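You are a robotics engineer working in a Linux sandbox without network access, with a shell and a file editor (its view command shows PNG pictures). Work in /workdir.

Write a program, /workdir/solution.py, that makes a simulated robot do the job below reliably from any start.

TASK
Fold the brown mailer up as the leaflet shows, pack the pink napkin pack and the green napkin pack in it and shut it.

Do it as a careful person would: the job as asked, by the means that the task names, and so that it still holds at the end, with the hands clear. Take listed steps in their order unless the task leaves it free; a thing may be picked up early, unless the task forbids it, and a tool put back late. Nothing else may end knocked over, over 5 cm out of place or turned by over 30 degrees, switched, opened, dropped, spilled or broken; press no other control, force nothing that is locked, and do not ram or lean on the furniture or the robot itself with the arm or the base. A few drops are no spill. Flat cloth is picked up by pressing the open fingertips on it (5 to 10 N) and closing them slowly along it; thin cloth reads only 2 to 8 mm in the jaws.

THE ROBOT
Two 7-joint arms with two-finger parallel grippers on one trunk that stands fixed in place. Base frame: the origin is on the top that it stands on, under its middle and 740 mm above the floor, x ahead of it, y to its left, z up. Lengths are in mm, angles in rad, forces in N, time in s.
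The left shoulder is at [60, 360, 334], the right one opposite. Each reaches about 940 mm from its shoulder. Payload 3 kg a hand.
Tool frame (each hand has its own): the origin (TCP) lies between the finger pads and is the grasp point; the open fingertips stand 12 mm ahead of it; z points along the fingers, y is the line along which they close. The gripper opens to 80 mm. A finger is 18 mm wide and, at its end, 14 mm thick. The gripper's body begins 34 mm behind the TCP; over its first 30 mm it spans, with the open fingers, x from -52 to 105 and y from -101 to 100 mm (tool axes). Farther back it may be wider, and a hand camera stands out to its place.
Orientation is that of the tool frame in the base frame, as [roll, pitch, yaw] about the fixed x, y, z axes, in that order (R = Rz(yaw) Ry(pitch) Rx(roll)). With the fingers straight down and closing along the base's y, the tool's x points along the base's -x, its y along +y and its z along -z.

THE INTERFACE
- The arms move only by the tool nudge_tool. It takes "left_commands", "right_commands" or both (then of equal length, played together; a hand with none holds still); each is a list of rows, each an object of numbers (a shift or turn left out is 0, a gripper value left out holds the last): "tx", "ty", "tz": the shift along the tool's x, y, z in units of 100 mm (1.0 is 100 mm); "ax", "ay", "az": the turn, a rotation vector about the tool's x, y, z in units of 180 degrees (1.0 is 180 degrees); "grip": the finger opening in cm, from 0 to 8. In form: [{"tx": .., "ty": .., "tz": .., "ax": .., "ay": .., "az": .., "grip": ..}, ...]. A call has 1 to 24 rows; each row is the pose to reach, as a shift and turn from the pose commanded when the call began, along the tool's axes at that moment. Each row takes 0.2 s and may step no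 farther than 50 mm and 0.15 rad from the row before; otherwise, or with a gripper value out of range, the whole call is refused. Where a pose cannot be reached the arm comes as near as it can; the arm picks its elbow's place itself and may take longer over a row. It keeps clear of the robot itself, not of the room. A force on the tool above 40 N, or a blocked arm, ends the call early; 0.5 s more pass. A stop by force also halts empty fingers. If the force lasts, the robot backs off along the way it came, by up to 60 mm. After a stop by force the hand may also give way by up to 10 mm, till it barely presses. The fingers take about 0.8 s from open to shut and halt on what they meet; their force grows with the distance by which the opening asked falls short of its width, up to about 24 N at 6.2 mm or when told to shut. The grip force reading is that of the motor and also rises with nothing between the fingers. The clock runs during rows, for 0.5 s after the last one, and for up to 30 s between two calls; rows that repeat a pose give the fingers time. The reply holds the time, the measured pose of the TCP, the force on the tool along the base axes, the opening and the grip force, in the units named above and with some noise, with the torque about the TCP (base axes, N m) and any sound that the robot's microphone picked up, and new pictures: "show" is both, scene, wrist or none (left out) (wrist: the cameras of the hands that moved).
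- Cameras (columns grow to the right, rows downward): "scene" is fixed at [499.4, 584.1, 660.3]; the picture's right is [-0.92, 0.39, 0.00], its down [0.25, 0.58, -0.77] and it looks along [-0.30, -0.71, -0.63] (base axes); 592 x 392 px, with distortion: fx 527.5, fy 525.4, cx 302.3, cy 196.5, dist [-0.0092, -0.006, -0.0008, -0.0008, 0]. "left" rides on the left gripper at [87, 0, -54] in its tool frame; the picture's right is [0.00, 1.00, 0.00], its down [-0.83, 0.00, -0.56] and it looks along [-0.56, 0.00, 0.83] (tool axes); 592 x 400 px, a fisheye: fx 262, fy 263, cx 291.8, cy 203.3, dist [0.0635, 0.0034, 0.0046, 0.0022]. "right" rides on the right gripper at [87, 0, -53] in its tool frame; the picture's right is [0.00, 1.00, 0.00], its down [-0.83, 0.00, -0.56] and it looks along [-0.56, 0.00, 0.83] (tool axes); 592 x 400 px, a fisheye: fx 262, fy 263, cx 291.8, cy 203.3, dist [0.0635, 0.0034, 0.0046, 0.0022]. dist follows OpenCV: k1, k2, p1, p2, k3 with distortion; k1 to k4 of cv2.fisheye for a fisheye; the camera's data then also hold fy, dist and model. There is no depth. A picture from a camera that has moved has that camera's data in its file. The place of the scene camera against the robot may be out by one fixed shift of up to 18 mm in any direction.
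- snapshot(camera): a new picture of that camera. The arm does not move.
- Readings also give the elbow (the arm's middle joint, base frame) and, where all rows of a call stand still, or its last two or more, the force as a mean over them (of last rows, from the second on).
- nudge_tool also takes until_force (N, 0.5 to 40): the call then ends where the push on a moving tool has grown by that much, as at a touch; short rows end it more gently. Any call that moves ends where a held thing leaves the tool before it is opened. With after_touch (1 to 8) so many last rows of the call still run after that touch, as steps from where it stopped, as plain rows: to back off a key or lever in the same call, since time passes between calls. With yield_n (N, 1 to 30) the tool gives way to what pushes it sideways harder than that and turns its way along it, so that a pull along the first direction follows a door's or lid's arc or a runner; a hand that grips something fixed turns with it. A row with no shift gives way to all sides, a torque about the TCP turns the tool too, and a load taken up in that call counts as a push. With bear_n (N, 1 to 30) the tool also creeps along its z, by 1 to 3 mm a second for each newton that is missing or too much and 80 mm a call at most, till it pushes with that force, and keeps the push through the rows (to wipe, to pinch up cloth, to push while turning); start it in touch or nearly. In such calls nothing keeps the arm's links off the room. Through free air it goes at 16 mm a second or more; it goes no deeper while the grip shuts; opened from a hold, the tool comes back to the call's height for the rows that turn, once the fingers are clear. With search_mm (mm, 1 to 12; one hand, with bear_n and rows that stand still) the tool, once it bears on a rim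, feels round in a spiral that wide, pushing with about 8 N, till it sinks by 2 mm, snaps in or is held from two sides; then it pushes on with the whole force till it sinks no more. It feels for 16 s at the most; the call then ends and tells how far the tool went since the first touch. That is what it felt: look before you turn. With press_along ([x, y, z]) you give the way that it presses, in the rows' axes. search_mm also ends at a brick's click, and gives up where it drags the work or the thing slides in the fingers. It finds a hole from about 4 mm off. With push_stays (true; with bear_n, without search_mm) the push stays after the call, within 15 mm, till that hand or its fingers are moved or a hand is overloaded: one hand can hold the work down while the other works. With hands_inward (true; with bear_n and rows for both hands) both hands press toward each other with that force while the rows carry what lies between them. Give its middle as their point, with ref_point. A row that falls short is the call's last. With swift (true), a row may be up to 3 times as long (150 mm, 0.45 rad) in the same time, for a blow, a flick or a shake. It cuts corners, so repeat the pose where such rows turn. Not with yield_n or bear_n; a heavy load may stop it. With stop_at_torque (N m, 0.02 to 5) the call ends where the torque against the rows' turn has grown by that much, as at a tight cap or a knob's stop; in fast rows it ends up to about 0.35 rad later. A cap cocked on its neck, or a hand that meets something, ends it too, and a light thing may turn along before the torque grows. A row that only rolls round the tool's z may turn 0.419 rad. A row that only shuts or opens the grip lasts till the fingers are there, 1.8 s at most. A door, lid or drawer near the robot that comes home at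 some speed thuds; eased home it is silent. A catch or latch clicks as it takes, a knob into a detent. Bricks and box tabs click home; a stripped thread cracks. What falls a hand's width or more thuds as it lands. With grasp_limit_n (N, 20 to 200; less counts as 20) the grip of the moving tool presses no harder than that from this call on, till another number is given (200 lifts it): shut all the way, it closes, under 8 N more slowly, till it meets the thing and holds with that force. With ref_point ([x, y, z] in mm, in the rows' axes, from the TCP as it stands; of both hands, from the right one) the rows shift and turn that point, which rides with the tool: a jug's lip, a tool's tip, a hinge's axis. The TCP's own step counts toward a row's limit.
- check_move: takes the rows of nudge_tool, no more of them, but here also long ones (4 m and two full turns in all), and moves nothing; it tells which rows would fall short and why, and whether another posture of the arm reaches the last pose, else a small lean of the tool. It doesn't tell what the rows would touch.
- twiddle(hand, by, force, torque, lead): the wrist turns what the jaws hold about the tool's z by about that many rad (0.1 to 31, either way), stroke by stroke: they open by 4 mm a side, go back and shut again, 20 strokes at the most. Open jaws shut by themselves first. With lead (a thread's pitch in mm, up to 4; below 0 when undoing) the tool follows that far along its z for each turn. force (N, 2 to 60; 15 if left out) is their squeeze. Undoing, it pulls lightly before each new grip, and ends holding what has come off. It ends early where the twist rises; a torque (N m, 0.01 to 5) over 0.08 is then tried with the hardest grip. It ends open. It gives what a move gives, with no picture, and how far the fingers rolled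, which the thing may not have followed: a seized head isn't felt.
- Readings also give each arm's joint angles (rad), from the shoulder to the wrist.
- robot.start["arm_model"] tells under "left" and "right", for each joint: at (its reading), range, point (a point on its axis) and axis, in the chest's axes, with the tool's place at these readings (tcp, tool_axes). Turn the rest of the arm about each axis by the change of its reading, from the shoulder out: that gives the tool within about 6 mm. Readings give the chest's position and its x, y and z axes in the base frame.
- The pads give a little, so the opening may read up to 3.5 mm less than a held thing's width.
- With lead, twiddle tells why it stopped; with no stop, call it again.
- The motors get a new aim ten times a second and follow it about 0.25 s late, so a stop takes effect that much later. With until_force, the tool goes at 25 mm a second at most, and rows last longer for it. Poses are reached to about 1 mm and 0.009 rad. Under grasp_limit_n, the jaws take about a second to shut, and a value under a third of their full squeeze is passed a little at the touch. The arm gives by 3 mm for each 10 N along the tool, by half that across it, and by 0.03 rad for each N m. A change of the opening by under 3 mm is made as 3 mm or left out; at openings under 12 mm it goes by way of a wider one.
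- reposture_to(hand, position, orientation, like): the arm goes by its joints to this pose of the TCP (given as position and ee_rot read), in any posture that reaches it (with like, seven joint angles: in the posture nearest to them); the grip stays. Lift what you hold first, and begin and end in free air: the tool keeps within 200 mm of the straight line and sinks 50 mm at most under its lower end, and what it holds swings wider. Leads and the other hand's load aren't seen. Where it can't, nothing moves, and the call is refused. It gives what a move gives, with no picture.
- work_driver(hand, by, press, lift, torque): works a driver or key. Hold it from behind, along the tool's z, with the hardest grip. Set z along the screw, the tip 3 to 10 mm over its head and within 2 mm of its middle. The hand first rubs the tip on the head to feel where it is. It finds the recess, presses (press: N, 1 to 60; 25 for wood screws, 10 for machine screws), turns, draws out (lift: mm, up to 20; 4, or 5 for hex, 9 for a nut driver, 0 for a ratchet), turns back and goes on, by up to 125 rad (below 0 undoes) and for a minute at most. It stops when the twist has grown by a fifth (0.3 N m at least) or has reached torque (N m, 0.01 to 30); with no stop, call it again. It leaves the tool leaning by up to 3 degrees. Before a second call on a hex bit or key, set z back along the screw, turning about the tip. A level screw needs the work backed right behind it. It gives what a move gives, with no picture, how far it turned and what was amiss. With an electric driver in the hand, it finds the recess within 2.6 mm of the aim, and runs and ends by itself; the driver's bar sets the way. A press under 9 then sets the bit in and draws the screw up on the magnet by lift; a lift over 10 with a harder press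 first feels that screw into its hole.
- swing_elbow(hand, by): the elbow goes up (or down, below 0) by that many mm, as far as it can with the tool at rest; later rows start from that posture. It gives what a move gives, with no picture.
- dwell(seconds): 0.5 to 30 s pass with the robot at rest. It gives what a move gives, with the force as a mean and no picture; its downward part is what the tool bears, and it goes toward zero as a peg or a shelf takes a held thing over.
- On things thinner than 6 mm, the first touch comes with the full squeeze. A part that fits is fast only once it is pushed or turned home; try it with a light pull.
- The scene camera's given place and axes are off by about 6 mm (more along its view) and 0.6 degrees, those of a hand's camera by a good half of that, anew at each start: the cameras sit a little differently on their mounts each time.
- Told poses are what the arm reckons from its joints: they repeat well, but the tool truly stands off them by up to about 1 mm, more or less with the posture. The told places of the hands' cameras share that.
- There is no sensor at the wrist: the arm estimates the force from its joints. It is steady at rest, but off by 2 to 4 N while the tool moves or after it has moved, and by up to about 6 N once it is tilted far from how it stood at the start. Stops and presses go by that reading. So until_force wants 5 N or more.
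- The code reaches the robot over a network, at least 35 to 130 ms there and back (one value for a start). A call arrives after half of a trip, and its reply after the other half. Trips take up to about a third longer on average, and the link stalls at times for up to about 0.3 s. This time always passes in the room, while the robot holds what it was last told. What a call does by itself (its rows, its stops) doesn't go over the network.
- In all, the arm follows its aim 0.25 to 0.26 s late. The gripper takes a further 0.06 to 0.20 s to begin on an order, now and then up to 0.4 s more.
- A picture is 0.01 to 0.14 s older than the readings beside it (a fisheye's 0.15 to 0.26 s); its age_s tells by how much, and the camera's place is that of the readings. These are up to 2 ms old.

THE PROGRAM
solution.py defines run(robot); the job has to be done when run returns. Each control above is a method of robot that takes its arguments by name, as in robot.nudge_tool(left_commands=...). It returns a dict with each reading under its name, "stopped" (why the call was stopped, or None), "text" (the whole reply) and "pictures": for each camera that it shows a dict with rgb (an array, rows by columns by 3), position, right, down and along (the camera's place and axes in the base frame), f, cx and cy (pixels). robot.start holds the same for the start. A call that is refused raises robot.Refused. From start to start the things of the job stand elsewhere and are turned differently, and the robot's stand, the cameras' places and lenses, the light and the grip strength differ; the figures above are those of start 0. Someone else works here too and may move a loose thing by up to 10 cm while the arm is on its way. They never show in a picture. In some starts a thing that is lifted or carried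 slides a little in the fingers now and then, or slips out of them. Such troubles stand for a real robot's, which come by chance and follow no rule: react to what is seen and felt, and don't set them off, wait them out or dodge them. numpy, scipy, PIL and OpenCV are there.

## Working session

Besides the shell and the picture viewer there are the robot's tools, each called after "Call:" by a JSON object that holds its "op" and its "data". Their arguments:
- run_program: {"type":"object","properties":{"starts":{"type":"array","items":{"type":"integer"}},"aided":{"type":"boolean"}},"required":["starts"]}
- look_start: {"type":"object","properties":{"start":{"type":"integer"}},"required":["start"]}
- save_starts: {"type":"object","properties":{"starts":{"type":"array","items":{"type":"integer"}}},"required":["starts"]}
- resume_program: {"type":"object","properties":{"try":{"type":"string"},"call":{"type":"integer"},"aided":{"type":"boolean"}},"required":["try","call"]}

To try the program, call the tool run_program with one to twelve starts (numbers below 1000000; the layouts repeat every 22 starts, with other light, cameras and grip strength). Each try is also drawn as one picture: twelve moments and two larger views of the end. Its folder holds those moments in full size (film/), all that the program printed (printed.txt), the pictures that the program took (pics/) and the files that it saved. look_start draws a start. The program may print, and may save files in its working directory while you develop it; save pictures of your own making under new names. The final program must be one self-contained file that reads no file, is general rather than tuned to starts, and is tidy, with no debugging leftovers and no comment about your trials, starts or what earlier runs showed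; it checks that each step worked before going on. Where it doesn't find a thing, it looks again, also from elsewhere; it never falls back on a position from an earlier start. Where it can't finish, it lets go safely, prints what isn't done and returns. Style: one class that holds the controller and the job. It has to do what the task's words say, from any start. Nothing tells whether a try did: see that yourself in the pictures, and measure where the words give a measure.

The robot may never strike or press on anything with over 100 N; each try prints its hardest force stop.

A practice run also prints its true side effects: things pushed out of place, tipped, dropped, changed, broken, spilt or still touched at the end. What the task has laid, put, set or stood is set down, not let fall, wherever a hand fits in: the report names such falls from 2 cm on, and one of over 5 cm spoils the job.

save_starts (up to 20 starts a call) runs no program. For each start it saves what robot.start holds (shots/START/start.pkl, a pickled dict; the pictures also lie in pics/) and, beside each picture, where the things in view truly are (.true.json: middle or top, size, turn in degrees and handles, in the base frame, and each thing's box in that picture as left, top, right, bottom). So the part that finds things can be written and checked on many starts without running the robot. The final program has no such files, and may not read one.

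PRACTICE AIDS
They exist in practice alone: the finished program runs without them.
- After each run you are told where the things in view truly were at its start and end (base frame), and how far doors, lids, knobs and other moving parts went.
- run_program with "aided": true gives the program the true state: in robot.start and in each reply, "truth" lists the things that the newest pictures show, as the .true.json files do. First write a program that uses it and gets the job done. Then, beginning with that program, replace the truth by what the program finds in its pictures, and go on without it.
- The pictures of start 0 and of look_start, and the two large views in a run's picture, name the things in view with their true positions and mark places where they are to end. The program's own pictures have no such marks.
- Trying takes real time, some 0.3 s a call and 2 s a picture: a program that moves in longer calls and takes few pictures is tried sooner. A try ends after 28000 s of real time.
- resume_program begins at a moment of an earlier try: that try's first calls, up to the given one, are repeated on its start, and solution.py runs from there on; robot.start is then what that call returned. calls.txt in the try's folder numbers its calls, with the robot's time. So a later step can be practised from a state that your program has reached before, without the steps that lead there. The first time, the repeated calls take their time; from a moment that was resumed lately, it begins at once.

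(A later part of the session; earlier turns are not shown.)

```bash
cd /workdir/dev; wc parts/*; cat parts/1_head.py; cat parts/2_arm.py
```

```text
  247  1809 11498 parts/1_head.py
  272  1686 14931 parts/2_arm.py
  150   789  7944 parts/3_move.py
  312  1954 17926 parts/4_see.py
  196  1579 11177 parts/5_strokes.py
  510  2910 27064 parts/6_job.py
 1687 10727 90540 total
"""Fold a roll-end mailer, pack two napkin packs in it and shut it, with two arms.

Lengths are in mm, joint angles in rad and all other angles in degrees. Poses are 4 x 4
matrices. The mailer's frame lies under the middle of its base, y towards the lid, z up.
A stroke is a list of legs, and a leg is a list of (tool pose, finger opening).
"""
import itertools
from collections import namedtuple
from contextlib import contextmanager, suppress

import cv2
import numpy as np
from scipy.ndimage import map_coordinates
from scipy.optimize import least_squares
from scipy.sparse.csgraph import dijkstra
from scipy.spatial.transform import Rotation

HANDS = ("left", "right")
OTHER = {"left": "right", "right": "left"}
SIDES = {"left": -1, "right": 1}
UP = np.array([0.0, 0.0, 1.0])
EYE = np.eye(4)
FLIP_X = np.diag([-1.0, 1, 1, 1])
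FLIP_Y = np.diag([1.0, -1, 1, 1])


def unit(vector):
    vector = np.asarray(vector, float)
    return vector / np.linalg.norm(vector, axis=-1, keepdims=True)


def cos_sin(angle):
    return np.cos(np.radians(angle)), np.sin(np.radians(angle))


def pose(point=(0, 0, 0), turn=(0, 0, 0)):
    """The pose with this origin and rotation vector."""
    result = np.eye(4)
    result[:3, :3] = cv2.Rodrigues(np.radians(np.array(turn, float)))[0]
    result[:3, 3] = point
    return result


def about(point, turn):
    """A turn about an axis through a point."""
    return pose(point, turn) @ pose(np.negative(point))


def lying(place):
    """Poses on the table for places (..., 3) given as x, y and yaw."""
    place = np.asarray(place, float)
    cos, sin = cos_sin(place[..., 2])
    result = np.tile(EYE, place.shape[:-1] + (1, 1))
    result[..., 0, 0] = result[..., 1, 1] = cos
    result[..., 1, 0], result[..., 0, 1] = sin, -sin
    result[..., :2, 3] = place[..., :2]
    return result


def carry(frame, points):
    """Points (n, 3) of one or more frames, in the frames' parent."""
    return points @ frame[..., :3, :3].swapaxes(-1, -2) + frame[..., None, :3, 3]


def grid(*axes):
    return np.array(list(itertools.product(*axes)), float)


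def wrap(angle):
    return (angle + 180) % 360 - 180


def effort(places, other):
    """How far places (..., 3) are from another one; a degree counts as much as a mm."""
    return np.linalg.norm((places - other)[..., :2], axis=-1) + np.abs(wrap(places[..., 2] - other[2]))


def tool(tip, along, camera):
    """The tool pose with the middle of the fingertips at tip."""
    along = unit(along)
    camera = unit(camera - along * (along @ camera))
    result = np.eye(4)
    result[:3] = np.column_stack([camera, np.cross(along, camera), along, tip - 12 * along])
    return result


def jaws(point, lean, toward, camera, across=0):
    """A hand that closes along toward and leans that way; point lies across from its tips' middle."""
    toward = np.array([*toward, 0.0])
    cos, sin = cos_sin(lean)
    tip = np.asarray(point) - across * (cos * toward - sin * UP)
    return tool(tip, -sin * toward - cos * UP, camera * np.cross(toward, UP))


def tipped(point, lean, toward):
    """A hand that has its camera on the side toward and leans that way."""
    toward = np.array([*toward, 0.0])
    cos, sin = cos_sin(lean)
    return tool(np.asarray(point, float), -sin * toward - cos * UP, toward)


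def shifted(leg, x=0, y=0, z=0, gap=None):
    """A leg of one pose: the last pose of leg, shifted."""
    return [(pose((x, y, z)) @ leg[-1][0], leg[-1][1] if gap is None else gap)]


def mirrored(stroke, side):
    """A stroke written for the mailer's right side, on the given side."""
    return [[(FLIP_X @ aim @ FLIP_Y if side < 0 else aim, gap) for aim, gap in leg] for leg in stroke]


def distance(first, second):
    """The shift and the turn between two poses."""
    cos = (np.trace(first[:3, :3].T @ second[:3, :3]) - 1) / 2
    return np.linalg.norm(second[:3, 3] - first[:3, 3]), np.degrees(np.arccos(np.clip(cos, -1, 1)))


def between(first, second, step, turn):
    """Evenly spaced poses after first, up to second."""
    count = int(max(1, np.ceil(np.max(np.divide(distance(first, second), (step, turn))))))
    swing = Rotation.from_matrix(first[:3, :3].T @ second[:3, :3]).as_rotvec(degrees=True)
    shift = second[:3, 3] - first[:3, 3]
    return [pose(shift * share) @ first @ pose(turn=swing * share)
            for share in np.arange(1, count + 1) / count]


# The right arm (the left one is its mirror image): joints, and balls that stand for its links.
SHOULDER = np.array([60.0, -360.0, 0.0])
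LOWEST = np.array([-2.862, -1.728, -2.862, 0.105, -2.862, -0.576, -3.648])
HIGHEST = np.array([2.862, 1.728, 2.862, 3.037, 2.862, 3.124, 2.077])
JOINT_SIGN = np.array([1.0, 1, 1, -1, 1, -1, 1])
JOINT_ZERO = np.array([0, 0, 0, 0, 0, np.pi, np.pi / 4])
LINKS = [pose(turn=(twist, 0, 0)) @ pose((length, 0, offset)) for length, twist, offset in (
    (0, 0, 334), (0, -90, 0), (0, 90, 316), (82.5, 90, 0), (-82.5, -90, 384), (0, 90, 0), (88, 90, 0))]
FLANGE = pose((0, 0, 207.2), (0, 0, 135))
BALLS = np.array([  # link, x, y, z, radius
    (0, 0, 0, 30, 80), (0, 0, 0, 110, 62), (0, -90, 0, 20, 85),
    (1, 0, 0, -150, 57), (1, 0, -40, -75, 62), (1, 0, -75, 0, 66),
    (2, 0, 0, 0, 60), (2, 0, 0, 75, 66), (2, 0, -75, 40, 62), (2, 0, -170, 0, 57),
    (3, 0, 0, -90, 57), (3, 41, 30, -45, 62), (3, 82, 60, 0, 64),
    (4, 0, 0, 60, 64), (4, -41, 55, 30, 62), (4, -82, 115, 0, 57),
    (5, 0, 10, -215, 57), (5, 0, 45, -165, 44), (5, 0, 76, -120, 35), (5, 0, 95, -70, 38),
    (5, 0, 70, 0, 54), (5, 0, 97, -5, 50),
    (6, 0, 0, 5, 57), (6, 44, 15, 0, 54), (6, 88, -15, 0, 50), (6, 88, 45, 0, 51),
    (7, 0, 0, 78, 49), (7, 55, 55, 84, 24),
    (8, 0, 0, -70, 38), (8, 0, 36, -70, 38), (8, 0, -36, -70, 38), (8, 0, 70, -58, 34),
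    (8, 0, -70, -58, 34), (8, 0, 72, -80, 34), (8, 0, -72, -80, 34), (8, -40, 0, -70, 26),
    (8, 94, 0, -70, 21), (8, 62, 0, -84, 15), (8, 0, 0, -10, 24),
    (8, 0, 45, -8, 22), (8, 0, -45, -8, 22)], float)
BALL_LINK, BALL_RADIUS = BALLS[:, 0].astype(int), BALLS[:, 4]
BALL_CENTRE = np.column_stack([BALLS[:, 1:4], np.ones(len(BALLS))])
ROOT, OUTER, WRIST, HAND = BALL_LINK <= 2, BALL_LINK >= 3, BALL_LINK >= 5, BALL_LINK == 8
SWIVELS = (0, -0.35, 0.35, -0.7, 0.7, -1.1, 1.1, -1.5, 1.5)
HOME = tipped((170, -750, 330), 0, (-1, 0))
LENS = np.array([87.0, 0.0, -54.0])  # a hand's camera, in the tool's frame
AMPLE = 22  # a clearance that needs no bettering
# The clearances that a way should keep, how much less at its ends, and what a hop costs that keeps no more.
DEMANDS = (33, 2, 0), (15, 6, 4), (5, 12, 12), (-20, 35, 40)
TALLEST = 270  # nothing on the table is taller
JUT = 20  # a fingertip gets under card that juts this far over the table's edge
INLAND = [(0, 0, 55)]  # the middle of the folded mailer keeps this far from the table's edge
BACKED = [(-70, -59, 20)]  # the table lies under the hand that holds the front wall
LID_HOLDS = (-8, 16, -1), (-5, 22, 1), (-20, 12, 1), (-45, 0, 1)  # holds on the front wall that clear the wings

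# Obstacles are boxes: frame, lowest corner, highest corner.
POST = [(EYE, (-44, -44, 0), (44, 44, 80)), (EYE, (-100, -32, 75), (55, 32, 110)),
        (EYE, (-20, -20, 0), (20, 20, 1000))]
ARM_FEET = [(EYE, (-95, y - 90, 0), (135, y + 90, 300)) for y in (-360, 360)]

# The mailer's blank: for each panel its parent, a point and the axis of its crease, and its outline.
CARD = 3.0
PANELS = {
    "base": (None, None, None, [(-98.2, -59), (98.2, -59), (98.2, 59), (-98.2, 59)]),
    "front wall": ("base", (0, -59), (-1, 0), [(-94.8, -116.7), (94.8, -116.7), (94.8, -59), (-94.8, -59)]),
    "back wall": ("base", (0, 59), (1, 0), [(-94.8, 59), (94.8, 59), (94.8, 117.7), (-94.8, 117.7)]),
    "lid": ("back wall", (0, 117.7), (1, 0), [(-86, 117.7), (86, 117.7), (86, 232.3), (-86, 232.3)]),
    "tuck": ("lid", (0, 232.3), (1, 0), [(80.5, 232.3), (80.5, 264), (75, 278), (61, 283.3),
                                         (-61, 283.3), (-75, 278), (-80.5, 264), (-80.5, 232.3)])}
EAR = [(94.8, 61.5), (145, 61.5), (148, 64.5), (148, 98), (124, 112), (94.8, 114)]
SIDE_PANELS = {
    "front ear": ("front wall", [(x, -y) for x, y in EAR]),
    "back ear": ("back wall", EAR),
    "outer wall": ("base", [(98.2, -59.3), (157.3, -59.3), (157.3, 59.3), (98.2, 59.3)]),
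    "wall top": ("{} outer wall", [(157.3, -55), (164.2, -55), (164.2, 55), (157.3, 55)]),
    "inner wall": ("{} wall top", [(164.2, -55), (219.5, -52.5), (219.5, 52.5), (164.2, 55)]),
    "wing": ("lid", [(86, 121), (98, 125), (113, 136), (126, 152), (134.5, 168), (134.5, 206), (86, 224)])}
PANELS.update({
    f"{side} {name}": (parent.format(side), (sign * outline[0][0], 0), (0, -sign),
                       [(sign * x, y) for x, y in outline])
    for side, sign in SIDES.items() for name, (parent, outline) in SIDE_PANELS.items()})
LID, TUCK = 114.6, 51.7  # their lengths
SET = 0.595  # the share of its widest fold that a crease keeps
EAR_SET = 70  # an ear folded less than this is in the side wall's way
WING_SET = 83  # a wing folded less than this lands on the side wall
PACK = np.array([105.0, 52.0, 16.0])
GRASPS = [(lean, offset, skew) for lean, offset in ((0, 22), (-25, -25), (-25, 25), (25, 30), (-42, -30))
          for skew in (0, -20, 20)]
COLOURS = ("pink", "green")

# The kinds of pixels, and their tints: log(red / green) and log(blue / green), less the table's.
UNSEEN, TABLE, FLOOR, WHITE, BROWN, PINK, GREEN = range(7)
TINTS = np.array([(0, 0), (0.04, -0.175), (0.19, -0.23), (0.39, -0.5), (0.48, -0.13), (-0.12, -0.45)], np.float32)
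ROOM = (TABLE, FLOOR)
FRINGE = 0.8  # a thing's colour spreads by so many pixels past its edge
GOOD_MATCH, FAIR_MATCH = 0.012, 0.06  # shares of a silhouette that a picture may belie
OVERVIEWS = ((70, -600), 180, -4, 450), ((260, -150), 180, 6, 480)  # target, bearing, tilt, distance
CELL = 2  # the map of the table's plane
MAP = np.stack(np.meshgrid(np.arange(-600, 900, CELL), np.arange(-1100, 1100, CELL), 0, indexing="ij"), -1)[:, :, 0]


# A task: the working hand, the ways to make each of its strokes, the ways in which the other hand may
# hold the mailer meanwhile (none: it rests), the points of the mailer (x, y, how far) that have to lie
# so far inside the table's edge (below 0: outside of it), and the side of the mailer that is worked on.
Task = namedtuple("Task", "hand strokes holds points side", defaults=((), (), None))


class Setback(Exception):
    """A step did not go as it should."""


class MailerJob:
    """The controller and the job."""

    def __init__(self, robot):
        self.robot = robot
        self.reading = dict(robot.start)
        self.aim = {hand: self.measured(hand) for hand in HANDS}
        self.place = None
        self.angles = dict.fromkeys(PANELS, 0.0)
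        self.packs = {}
        self.carried = self.grasp = None
        self.holds = {}
        self.doubted = self.station = None
        self.failures = []
        self.clicks = 0
        self.bent, self.locked = set(), set()
        self.shut = False
        self.chance = np.random.default_rng(0)
        self.blank_rings = np.array([self.rings(outline, CARD) for *_, outline in PANELS.values()])
        self.table_tints = {}
        self.mounts = dict.fromkeys(HANDS, EYE)
        # Until it has been surveyed, the table counts as endless and as covered with tall things.
        self.table = np.array([(1.0, 0.0, 9999.0)])
        self.clutter = np.full(MAP.shape[:2], -999.0)
        self.seen_angles = dict(self.angles)
        self.packed = {}

    # ---------------------------------------------------------------- the arms' model

    @staticmethod
    def link_frames(joints):
        """The frames of the right arm's links and tool for postures (..., 7)."""
        angle = joints * JOINT_SIGN + JOINT_ZERO
        frames = np.empty(joints.shape[:-1] + (9, 4, 4))
        frames[..., 0, :, :] = pose(SHOULDER)
        for index, link in enumerate(LINKS):
            parent = frames[..., index, :, :]
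            frame = (parent.reshape(-1, 4) @ link).reshape(parent.shape)
            cos, sin = np.cos(angle[..., index, None]), np.sin(angle[..., index, None])
            frames[..., index + 1, :, 0] = frame[..., 0] * cos + frame[..., 1] * sin
            frames[..., index + 1, :, 1] = frame[..., 1] * cos - frame[..., 0] * sin
            frames[..., index + 1, :, 2:] = frame[..., 2:]
        frames[..., 8, :, :] = frames[..., 7, :, :] @ FLANGE
        return frames

    @staticmethod
    def as_right(hand, frame):
        return FLIP_Y @ frame @ FLIP_Y if hand == "left" else frame

    def follow(self, hand, joints, goal, rounds=3, free=np.ones(7)):
        """The postures that the arm takes on its way to goal, and by how much they miss it."""
        goal = self.as_right(hand, goal)
        for done in range(rounds + 1):
            frames = self.link_frames(joints)
            tcp = frames[..., 8, :, :]
            shift = goal[..., :3, 3] - tcp[..., :3, 3]
            if done == rounds:
                askew = np.abs(tcp[..., :3, :3] - goal[..., :3, :3]).max((-1, -2))
                return joints, np.linalg.norm(shift, axis=-1) + 100 * askew
            turn = np.cross(tcp[..., :3, :3], goal[..., :3, :3], axis=-2).sum(-1) / 2
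            axes = frames[..., 1:8, :3, 2] * (JOINT_SIGN * free)[:, None]
            arms = tcp[..., None, :3, 3] - frames[..., 1:8, :3, 3]
            effect = np.concatenate([np.cross(axes, arms) / 1000, axes], -1)
            wanted = np.concatenate([shift / 1000, turn], -1)[..., None]
            step = (effect @ np.linalg.solve(effect.swapaxes(-1, -2) @ effect + 3e-5 * np.eye(6), wanted))[..., 0]
            joints = joints + step / np.maximum(1, 2 * np.abs(step).max(-1, keepdims=True))

    def posture(self, hand, goal, swivel):
        """Elbow-up postures for goal, with the upper arm rolled by swivel."""
        own = self.as_right(hand, goal)
        wrist = own[..., :3, 3] - 207 * own[..., :3, 2] - SHOULDER
        reach = np.hypot(wrist[..., 0], wrist[..., 1])
        joints = np.zeros(np.broadcast(reach, swivel).shape + (7,))
        joints[..., 1] = np.clip((reach - 480) / 350, -0.7, 1.2)
        joints[..., 0] = np.arctan2(wrist[..., 1], wrist[..., 0]) - 0.9 * np.asarray(swivel)
        joints[..., 2] = swivel
        joints[..., 3] = np.clip(3.7 - reach / 340, 0.8, 2.8)
        joints[..., 5] = np.pi - joints[..., 1] - joints[..., 3]
        axes = self.link_frames(joints)[..., 8, :3, :3].swapaxes(-1, -2) @ own[..., :3, :3]
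        joints[..., 6] = np.arctan2(axes[..., 1, 0] - axes[..., 0, 1], axes[..., 0, 0] + axes[..., 1, 1])
        return self.unwound(self.follow(hand, joints, goal, 9, np.arange(7) != 2)[0])

    @staticmethod
    def unwound(joints):
        middle = (LOWEST[6] + HIGHEST[6]) / 2
        joints[..., 6] = middle + np.radians(wrap(np.degrees(joints[..., 6] - middle)))
        return joints

    def joints(self, hand):
        return np.array(self.reading[f"{hand}_joint angles"], float)

    def balls(self, hand, joints):
        frames = self.link_frames(joints)[..., BALL_LINK, :3, :]
        return np.einsum("...kij,kj->...ki", frames, BALL_CENTRE) * (1, SIDES[hand], 1)

    @staticmethod
    def ball_gaps(first, second, first_radius=BALL_RADIUS, second_radius=BALL_RADIUS):
        squares = ((first ** 2).sum(-1)[..., None] + (second ** 2).sum(-1)[..., None, :]
                   - 2 * first @ second.swapaxes(-1, -2))
        return np.sqrt(np.maximum(squares, 0)) - first_radius[:, None] - second_radius

    @staticmethod
    def box_gap(points, radius, boxes):
        """The least distance of balls (..., n, 3) from the boxes; below 0 inside."""
        least = np.full(points.shape[:-2], 999.0)
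        for frame, low, high in boxes:
            local = (points - frame[..., None, :3, 3]) @ frame[..., :3, :3]
            out = np.maximum(np.subtract(low, local), local - high)
            gap = np.linalg.norm(np.maximum(out, 0), axis=-1) + np.minimum(out.max(-1), 0) - radius
            least = np.minimum(least, gap.min(-1, initial=999))
        return least

    def table_gap(self, balls, which):
        balls = balls[..., which, :]
        return (np.hypot(np.minimum(self.on_table(balls), 0), np.maximum(balls[..., 2], 0)) - BALL_RADIUS[which]).min(-1)

    def clutter_gap(self, points, radius):
        """The least distance of balls (..., n, 3) from what else stands on the table."""
        cell = np.clip((points[..., :2] - MAP[0, 0, :2]) / CELL, 0, np.subtract(MAP.shape[:2], 1)).astype(int)
        beside, above = self.clutter[cell[..., 0], cell[..., 1]], points[..., 2] - TALLEST
        inside = np.minimum(np.maximum(beside, above), 0)
        return (np.hypot(np.maximum(beside, 0), np.maximum(above, 0)) + inside - radius).min(-1)

    def clearance(self, joints, balls):
        """How far postures keep from their joints' ends, themselves, the table and the furniture."""
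        arm = OUTER & ~HAND
        own = self.ball_gaps(balls[..., WRIST, :], balls[..., ROOT, :], BALL_RADIUS[WRIST], BALL_RADIUS[ROOT])
        return np.min([400 * np.minimum(joints - LOWEST, HIGHEST - joints).min(-1), own.min((-1, -2)),
                       self.table_gap(balls, arm),
                       self.box_gap(balls[..., OUTER, :], BALL_RADIUS[OUTER], POST),
                       self.clutter_gap(balls[..., OUTER, :], BALL_RADIUS[OUTER])], 0)

    def apart(self, first, second):
        """The distance between the arms; a stroke itself keeps the two hands apart."""
        return (self.ball_gaps(first, second) + 76 * np.outer(HAND, HAND) - 8 * HAND - 8 * HAND[:, None]).min((-1, -2))

    # ---------------------------------------------------------------- the mailer's model

    @staticmethod
    def panel_frames(angles):
        """For each panel, what takes it from the flat blank to its place in the mailer's frame."""
        frames = {None: EYE}
        for name, (parent, point, axis, _) in PANELS.items():
            fold = about((*point, CARD / 2), np.array([*axis, 0]) * angles[name]) if parent else EYE
            frames[name] = frames[parent] @ fold
        return frames

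    def outlines(self, angles, step=30):
        """Points round each panel, in the mailer's frame."""
        frames, points = self.panel_frames(angles), {}
        for name, (*_, outline) in PANELS.items():
            corners = np.array([(x, y, CARD / 2) for x, y in outline])
            points[name] = carry(frames[name], np.vstack([
                np.linspace(start, end, int(np.linalg.norm(end - start) / step) + 1, endpoint=False)
                for start, end in zip(corners, np.roll(corners, -1, 0))]))
        return points

    def card_boxes(self, frame, shrink=0):
        """Boxes round the panels that stand up."""
        return [(frame, points.min(0) + shrink, points.max(0) - shrink)
                for points in self.outlines(self.angles).values() if points[:, 2].max() > 20]

    def pack_boxes(self, but=None):
        return [(lying(place), PACK * (-0.5, -0.5, 0), PACK * (0.5, 0.5, 1))
                for colour, place in self.packs.items() if colour != but]

    def on_table(self, points):
        """How far points (..., 2 or 3) lie inside the table's edges."""
        return (self.table[:, 2] - points[..., :2] @ self.table[:, :2].T).min(-1)

    def room(self, places):
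        """How much room the mailer has at these places, and how safely it lies on the table."""
        frames = lying(places)
        points = np.vstack(list(self.outlines(self.angles).values()))
        weight = carry(frames, points.mean(0)[None])[..., 0, :]
        standing = carry(frames, points[points[:, 2] > 8])
        return np.min([self.on_table(weight) - 10, self.on_table(frames[..., :3, 3]) - 10,
                       self.clutter_gap(carry(frames, points), 0),
                       self.box_gap(carry(frames, points), 0, self.pack_boxes()),
                       self.box_gap(standing, 0, POST + ARM_FEET)], 0)

    # ---------------------------------------------------------------- planning

    @staticmethod
    def landmarks(stroke):
        """Enough poses along a stroke to plan it by."""
        kept = [stroke[0][0][0]]
        for leg in stroke:
            aims = [kept[-1]] + [aim for aim, _ in leg]
            for aim in [aim for pair in zip(aims, aims[1:]) for aim in between(*pair, 25, 7)]:
                if np.max(np.divide(distance(kept[-1], aim), (45, 13))) > 1:
                    kept.append(aim)
            if np.max(np.divide(distance(kept[-1], aims[-1]), (10, 3))) > 1:
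                kept.append(aims[-1])
        return np.array(kept)

    def sweep(self, hand, paths, frames, joints=None):
        """Clearance, first posture and balls for tool paths (n, k, 4, 4), for each swivel."""
        if joints is None:
            joints = self.posture(hand, paths[:, None, 0], SWIVELS)
        first, swept, least = joints, [], 999
        arm, boxes = OUTER & ~HAND, self.card_boxes(EYE)
        for index in range(paths.shape[1]):
            joints, miss = self.follow(hand, joints, paths[:, None, index])
            balls = self.balls(hand, joints)
            card = [(frames[:, None, min(index, frames.shape[1] - 1)], low, high) for _, low, high in boxes]
            least = np.minimum(least, np.min([
                self.clearance(joints, balls), np.where(miss > 3, -miss, 999),
                self.box_gap(balls[..., arm, :], BALL_RADIUS[arm], card) + 6], 0))
            swept.append(balls)
        return least, first, np.stack(swept, 2)

    def solo_sweep(self, hand, paths, frames, joints=None):
        """A sweep while the other arm rests."""
        least, first, swept = self.sweep(hand, paths, frames, joints)
        return np.minimum(least, self.apart(swept, self.balls(OTHER[hand], self.home_posture())).min(-1)), first, swept

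    def options(self, hand, frames, ways):
        """Sweeps of all ways to make a stroke, as (clearance, way, first posture, balls)."""
        found = []
        for way in ways:
            least, first, swept = self.sweep(hand, frames[:, None] @ self.landmarks(way), frames[:, None])
            least = np.minimum(least, 1.5 * AMPLE) - 2 * np.abs(SWIVELS)
            found += [(least[:, index], way, first[:, index], swept[:, index]) for index in range(len(SWIVELS))]
        return found

    def plan(self, frames, task):
        """The clearance that a task leaves at each frame, and the best choices at the first one."""
        hand, strokes, holds = task[:3]
        work = [self.options(hand, frames, ways) for ways in strokes]
        resting = self.balls(OTHER[hand], self.home_posture())
        holders = self.options(OTHER[hand], frames, holds) or [
            (np.full(len(frames), 999.0), None, [None], np.tile(resting, (len(frames), 1, 1, 1)))]
        best, chosen = np.full(len(frames), -999.0), None
        for least, hold, hold_posture, hold_balls in holders:
            least, choice = np.minimum(least, self.jut(frames, task)), [(hold, hold_posture[0])]
            for options in work:
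                top, pick = np.full(len(frames), -999.0), None
                for own, way, posture, balls in options:
                    value = np.minimum(own, least)
                    live = value > np.maximum(top, best)
                    if live.any():
                        gap = self.apart(balls[live], hold_balls[live, -1:]).min(1)
                        value[live] = np.minimum(value[live], gap)
                        if live[0] and value[0] > top[0]:
                            pick = (way, posture[0])
                        top[live] = np.maximum(top[live], value[live])
                least = np.minimum(least, top)
                choice.append(pick)
            if least[0] > best[0]:
                chosen = choice
            best = np.maximum(best, least)
        return best, chosen

    @staticmethod
    def tasks(sides, strokes, holds, points):
        """A task that is written for the mailer's right side, on these sides and for either hand."""
        return [Task(hand, [[mirrored(way, SIDES[side]) for way in ways] for ways in strokes],
                     [mirrored(hold, SIDES[side]) for hold in holds], np.multiply(points, (SIDES[side], 1, 1)), side)
                for side in sides for hand in HANDS]

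    @staticmethod
    def sketch(task):
        """A task cut down to one pose for each way, which is quick to plan."""
        return task._replace(strokes=[[[way[len(way) // 2][-1:]] for way in ways] for ways in task.strokes],
                             holds=[[hold[-1][-1:]] for hold in task.holds])

    def jut(self, frames, task):
        """By how much a task's points lie farther inside the table's edge than they must, or outside."""
        points = np.reshape(task.points, (-1, 3))
        spare = np.sign(points[:, 2]) * (self.on_table(carry(frames, points * (1, 1, 0))) - points[:, 2])
        return spare.min(1, initial=2 * AMPLE)

    def grasp_plan(self, hand, colour, grasps):
        """The clearance, stroke and first posture of the best way, however odd, to take up a pack."""
        frame, mailer = lying(self.packs[colour]), lying(self.place)
        boxes = self.card_boxes(mailer)
        best = (-999, None, None)
        for (lean, offset, skew), end in itertools.product(grasps, (1, -1)):
            oddness = abs(lean) / 3 + abs(skew) / 4
            if 1.5 * AMPLE - oddness < best[0] + 4:
                continue
            stroke = self.pick_stroke(end, lean, offset, skew)
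            path = frame @ self.landmarks(stroke)
            seeds = np.tile(self.posture(hand, path[0], 0), (75, 1))
            swing, seeds[:, 2], seeds[:, 4] = grid((-1.1, 0, 1.1), (-1.1, -0.5, 0, 0.5, 1.1), (-2.2, -1, 0, 1, 2.2)).T
            seeds[:, 0] += swing
            seeds[:, 3] = np.minimum(seeds[:, 3], 2.8)
            seeds = self.unwound(self.follow(hand, seeds, path[0], 20)[0])
            least, _, swept = self.solo_sweep(hand, path[None], mailer[None, None], seeds[None])
            least = np.minimum(least[0], self.box_gap(swept[0][..., HAND, :], BALL_RADIUS[HAND], boxes).min(-1) + 10)
            score = np.minimum(least, 1.5 * AMPLE) - np.abs(seeds[:, [2, 4]]) @ (2, 3) - oddness
            if least[score.argmax()] > 0 and score.max() > best[0]:
                best = (score.max(), stroke, seeds[score.argmax()])
        return best

    def home_posture(self):
        return self.posture("right", HOME, 0)
```

```bash
cd /workdir/dev; cat parts/3_move.py
```

```text
    # ---------------------------------------------------------------- moving

    def call(self, control, **arguments):
        try:
            reply = getattr(self.robot, control)(**arguments)
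        except self.robot.Refused as refusal:
            raise Setback(f"{control} was refused: {refusal}") from refusal
        self.reading.update(reply)
        self.clicks += str(reply.get("heard")).count("click")
        return reply

    def measured(self, hand):
        turn = Rotation.from_euler("xyz", self.reading[f"{hand}_ee_rot"]).as_rotvec(degrees=True)
        return pose(self.reading[f"{hand}_position"], turn)

    def opening(self, hand):
        return self.reading[f"{hand}_gripper_width"]

    def wait(self, seconds):
        self.call("dwell", seconds=seconds)

    def move(self, hand, leg, step=40, turn=8, frame=None, laden=False, **options):
        """Take the tool along a leg (of the mailer's frame, unless told), by such steps a row.

        Unless the hand is laden, card may come and go between its fingers.
        """
        frame = lying(self.place) if frame is None else frame
        rows = [(self.aim[hand], None)]
        for aim, gap in leg:
            rows += [(part, gap) for part in between(rows[-1][0], frame @ aim, step, turn)]
        rows = rows[1:]
        while rows:
            batch = rows[:24]
            reply = self.call("nudge_tool", **{f"{hand}_commands": [self.row(hand, *row) for row in batch]}, **options)
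            stop = reply["stopped"]
            if stop:
                self.aim[hand] = self.measured(hand)
                if laden or "left the tool" not in stop:
                    raise Setback(f"the {hand} hand was {stop}")
                rows = rows[np.argmin([sum(distance(self.aim[hand], aim)) for aim, _ in batch]):]
                continue
            self.aim[hand], rows = batch[-1][0], rows[24:]
            give = 5 + 0.4 * np.linalg.norm(reply[f"{hand}_contact_force"])
            if distance(self.aim[hand], self.measured(hand))[0] > give:
                self.aim[hand] = self.measured(hand)
                raise Setback(f"the {hand} hand fell short of its aim")

    def row(self, hand, aim, gap):
        change = np.linalg.inv(self.aim[hand]) @ aim
        turn = Rotation.from_matrix(change[:3, :3]).as_rotvec() / np.pi
        row = dict(zip(("tx", "ty", "tz", "ax", "ay", "az"), map(float, [*change[:3, 3] / 100, *turn])))
        return row if gap is None else {**row, "grip": float(gap) / 10}

    def grip(self, hand, gap):
        self.move(hand, [(self.aim[hand], gap)], frame=EYE)

    def rise(self, hand, height):
        self.move(hand, shifted([(self.aim[hand], None)], z=height), step=25, frame=EYE)

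    def waypoints(self, hand, start, goal):
        """Postures that a way may pass: some near its ends, and some high over the table."""
        ends = self.as_right(hand, self.link_frames(np.array([start, goal]))[:, 8])
        lifts = np.array([pose(lift) for lift in ((0, 0, 80), (0, 0, 170), (80, 0, 170), (-60, 0, 170), (0, 80, 170),
                                                  (0, -80, 170), (120, 0, 20), (200, 0, 90), (140, 0, 250))])
        lifted = [self.follow(hand, np.tile(joints, (len(lifts), 1)), lifts @ end, 6)[0]
                  for joints, end in zip((start, goal), ends)]
        aloft = np.array([tipped((x, -SIDES[hand] * y, 360), 0, (-1, 0)) for x, y in grid((330, 480), (0, 250, 500))])
        high = np.vstack([self.posture(hand, aloft, swivel) for swivel in {0, round(goal[2]), round(start[2])}]
                         + [self.home_posture()])
        rolled = [np.append(joints[:6], roll) for joints in high for roll in (start[6], goal[6])]
        return np.vstack([*lifted, rolled])

    def route(self, hand, start, goal, other, place, demands):
        """Postures that lead from start to goal, clear of the other arm and of the mailer at place; or None."""
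        boxes = self.pack_boxes(self.carried) + ([] if place is None else self.card_boxes(lying(place)))
        other = self.balls(OTHER[hand], other)
        costs = np.array([cost for *_, cost in demands] + [np.inf])

        def gaps(joints):
            balls = self.balls(hand, joints)
            return np.stack([self.clearance(joints, balls), self.ball_gaps(balls, other).min((-1, -2)),
                             self.box_gap(balls[:, OUTER], BALL_RADIUS[OUTER] + 45 * bool(self.carried), boxes),
                             self.table_gap(balls, HAND) - 10], -1), balls[:, HAND].mean(1)

        def grade(joints):
            """How many of the demands postures fail; near the way's tight ends, less is asked of them."""
            found, points = gaps(joints)
            away = np.linalg.norm(points[:, None] - end_points, axis=-1)
            expected = (end_gaps + 0.12 * away[..., None]).min(1)
            return sum((found < np.minimum(expected - give, wanted)).any(1) for wanted, give, _ in demands)

        end_gaps, end_points = gaps(np.array([start, goal]))
        nodes = np.vstack([start, goal, self.waypoints(hand, start, goal)])
        for _ in range(4):
            grades = grade(nodes)
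            grades = np.maximum(grades, grades[:, None])
            length, checked = np.abs(nodes[:, None] - nodes).max(-1) + 0.8, set()
            while len(checked) < 400:
                total, before = dijkstra(length + costs[grades], indices=0, return_predecessors=True)
                if np.isinf(total[1]):
                    break
                way = [1]
                while way[0]:
                    way.insert(0, before[way[0]])
                pair = next((pair for pair in list(zip(way, way[1:]))[::-1] if pair not in checked), None)
                if not pair:
                    return nodes[way]
                checked.add(pair)
                grades[pair] = grade(np.linspace(*nodes[list(pair)], int(length[pair] * 24) - 16)).max()
            more = np.repeat([start, goal], 60, 0) + self.chance.normal(0, 0.3, (120, 7))
            nodes = np.vstack([nodes, more[grade(more) < 2]])
        return None

    def take_posture(self, hand, joints, like=None):
        aim = self.as_right(hand, self.link_frames(joints)[8])
        try:
            reply = self.call("reposture_to", hand=hand, position=aim[:3, 3].tolist(),
                              orientation=Rotation.from_matrix(aim[:3, :3]).as_euler("xyz").tolist(),
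                              like=(joints if like is None else like).tolist())
        except Setback:
            self.move(hand, [(aim, None)], frame=EYE)
            return
        self.aim[hand] = self.measured(hand) if reply["stopped"] else aim
        if reply["stopped"]:
            raise Setback(f"the {hand} arm was stopped: {reply['stopped']}")

    def travel(self, hand, goal, demands=DEMANDS[:3]):
        """Go through free air to a posture, by hops so short that the tool's way is nearly straight."""
        if np.abs(goal - self.joints(hand)).max() < 0.03:
            return
        nodes = self.route(hand, self.joints(hand), goal, self.joints(OTHER[hand]), self.place, demands)
        if nodes is None:
            raise Setback(f"the {hand} arm finds no free way")
        for start, end in zip(nodes, nodes[1:]):
            way = self.link_frames(np.linspace(start, end, 7))[:, 8, :3, 3]
            bow = np.linalg.norm(way - np.linspace(way[0], way[-1], 7), axis=1).max()
            for joints in np.linspace(start, end, int(np.sqrt(bow / 35)) + 2)[1:]:
                self.take_posture(hand, joints)
        error = self.joints(hand) - goal
        if np.abs(error).max() > 0.06:
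            self.take_posture(hand, goal, goal - error)

    def resting(self, hand):
        return np.abs(self.joints(hand) - self.home_posture()).max() < 0.25

    def rest(self, *hands, demands=DEMANDS[:3]):
        for hand in hands:
            if not self.resting(hand):
                self.travel(hand, self.home_posture(), demands)
```

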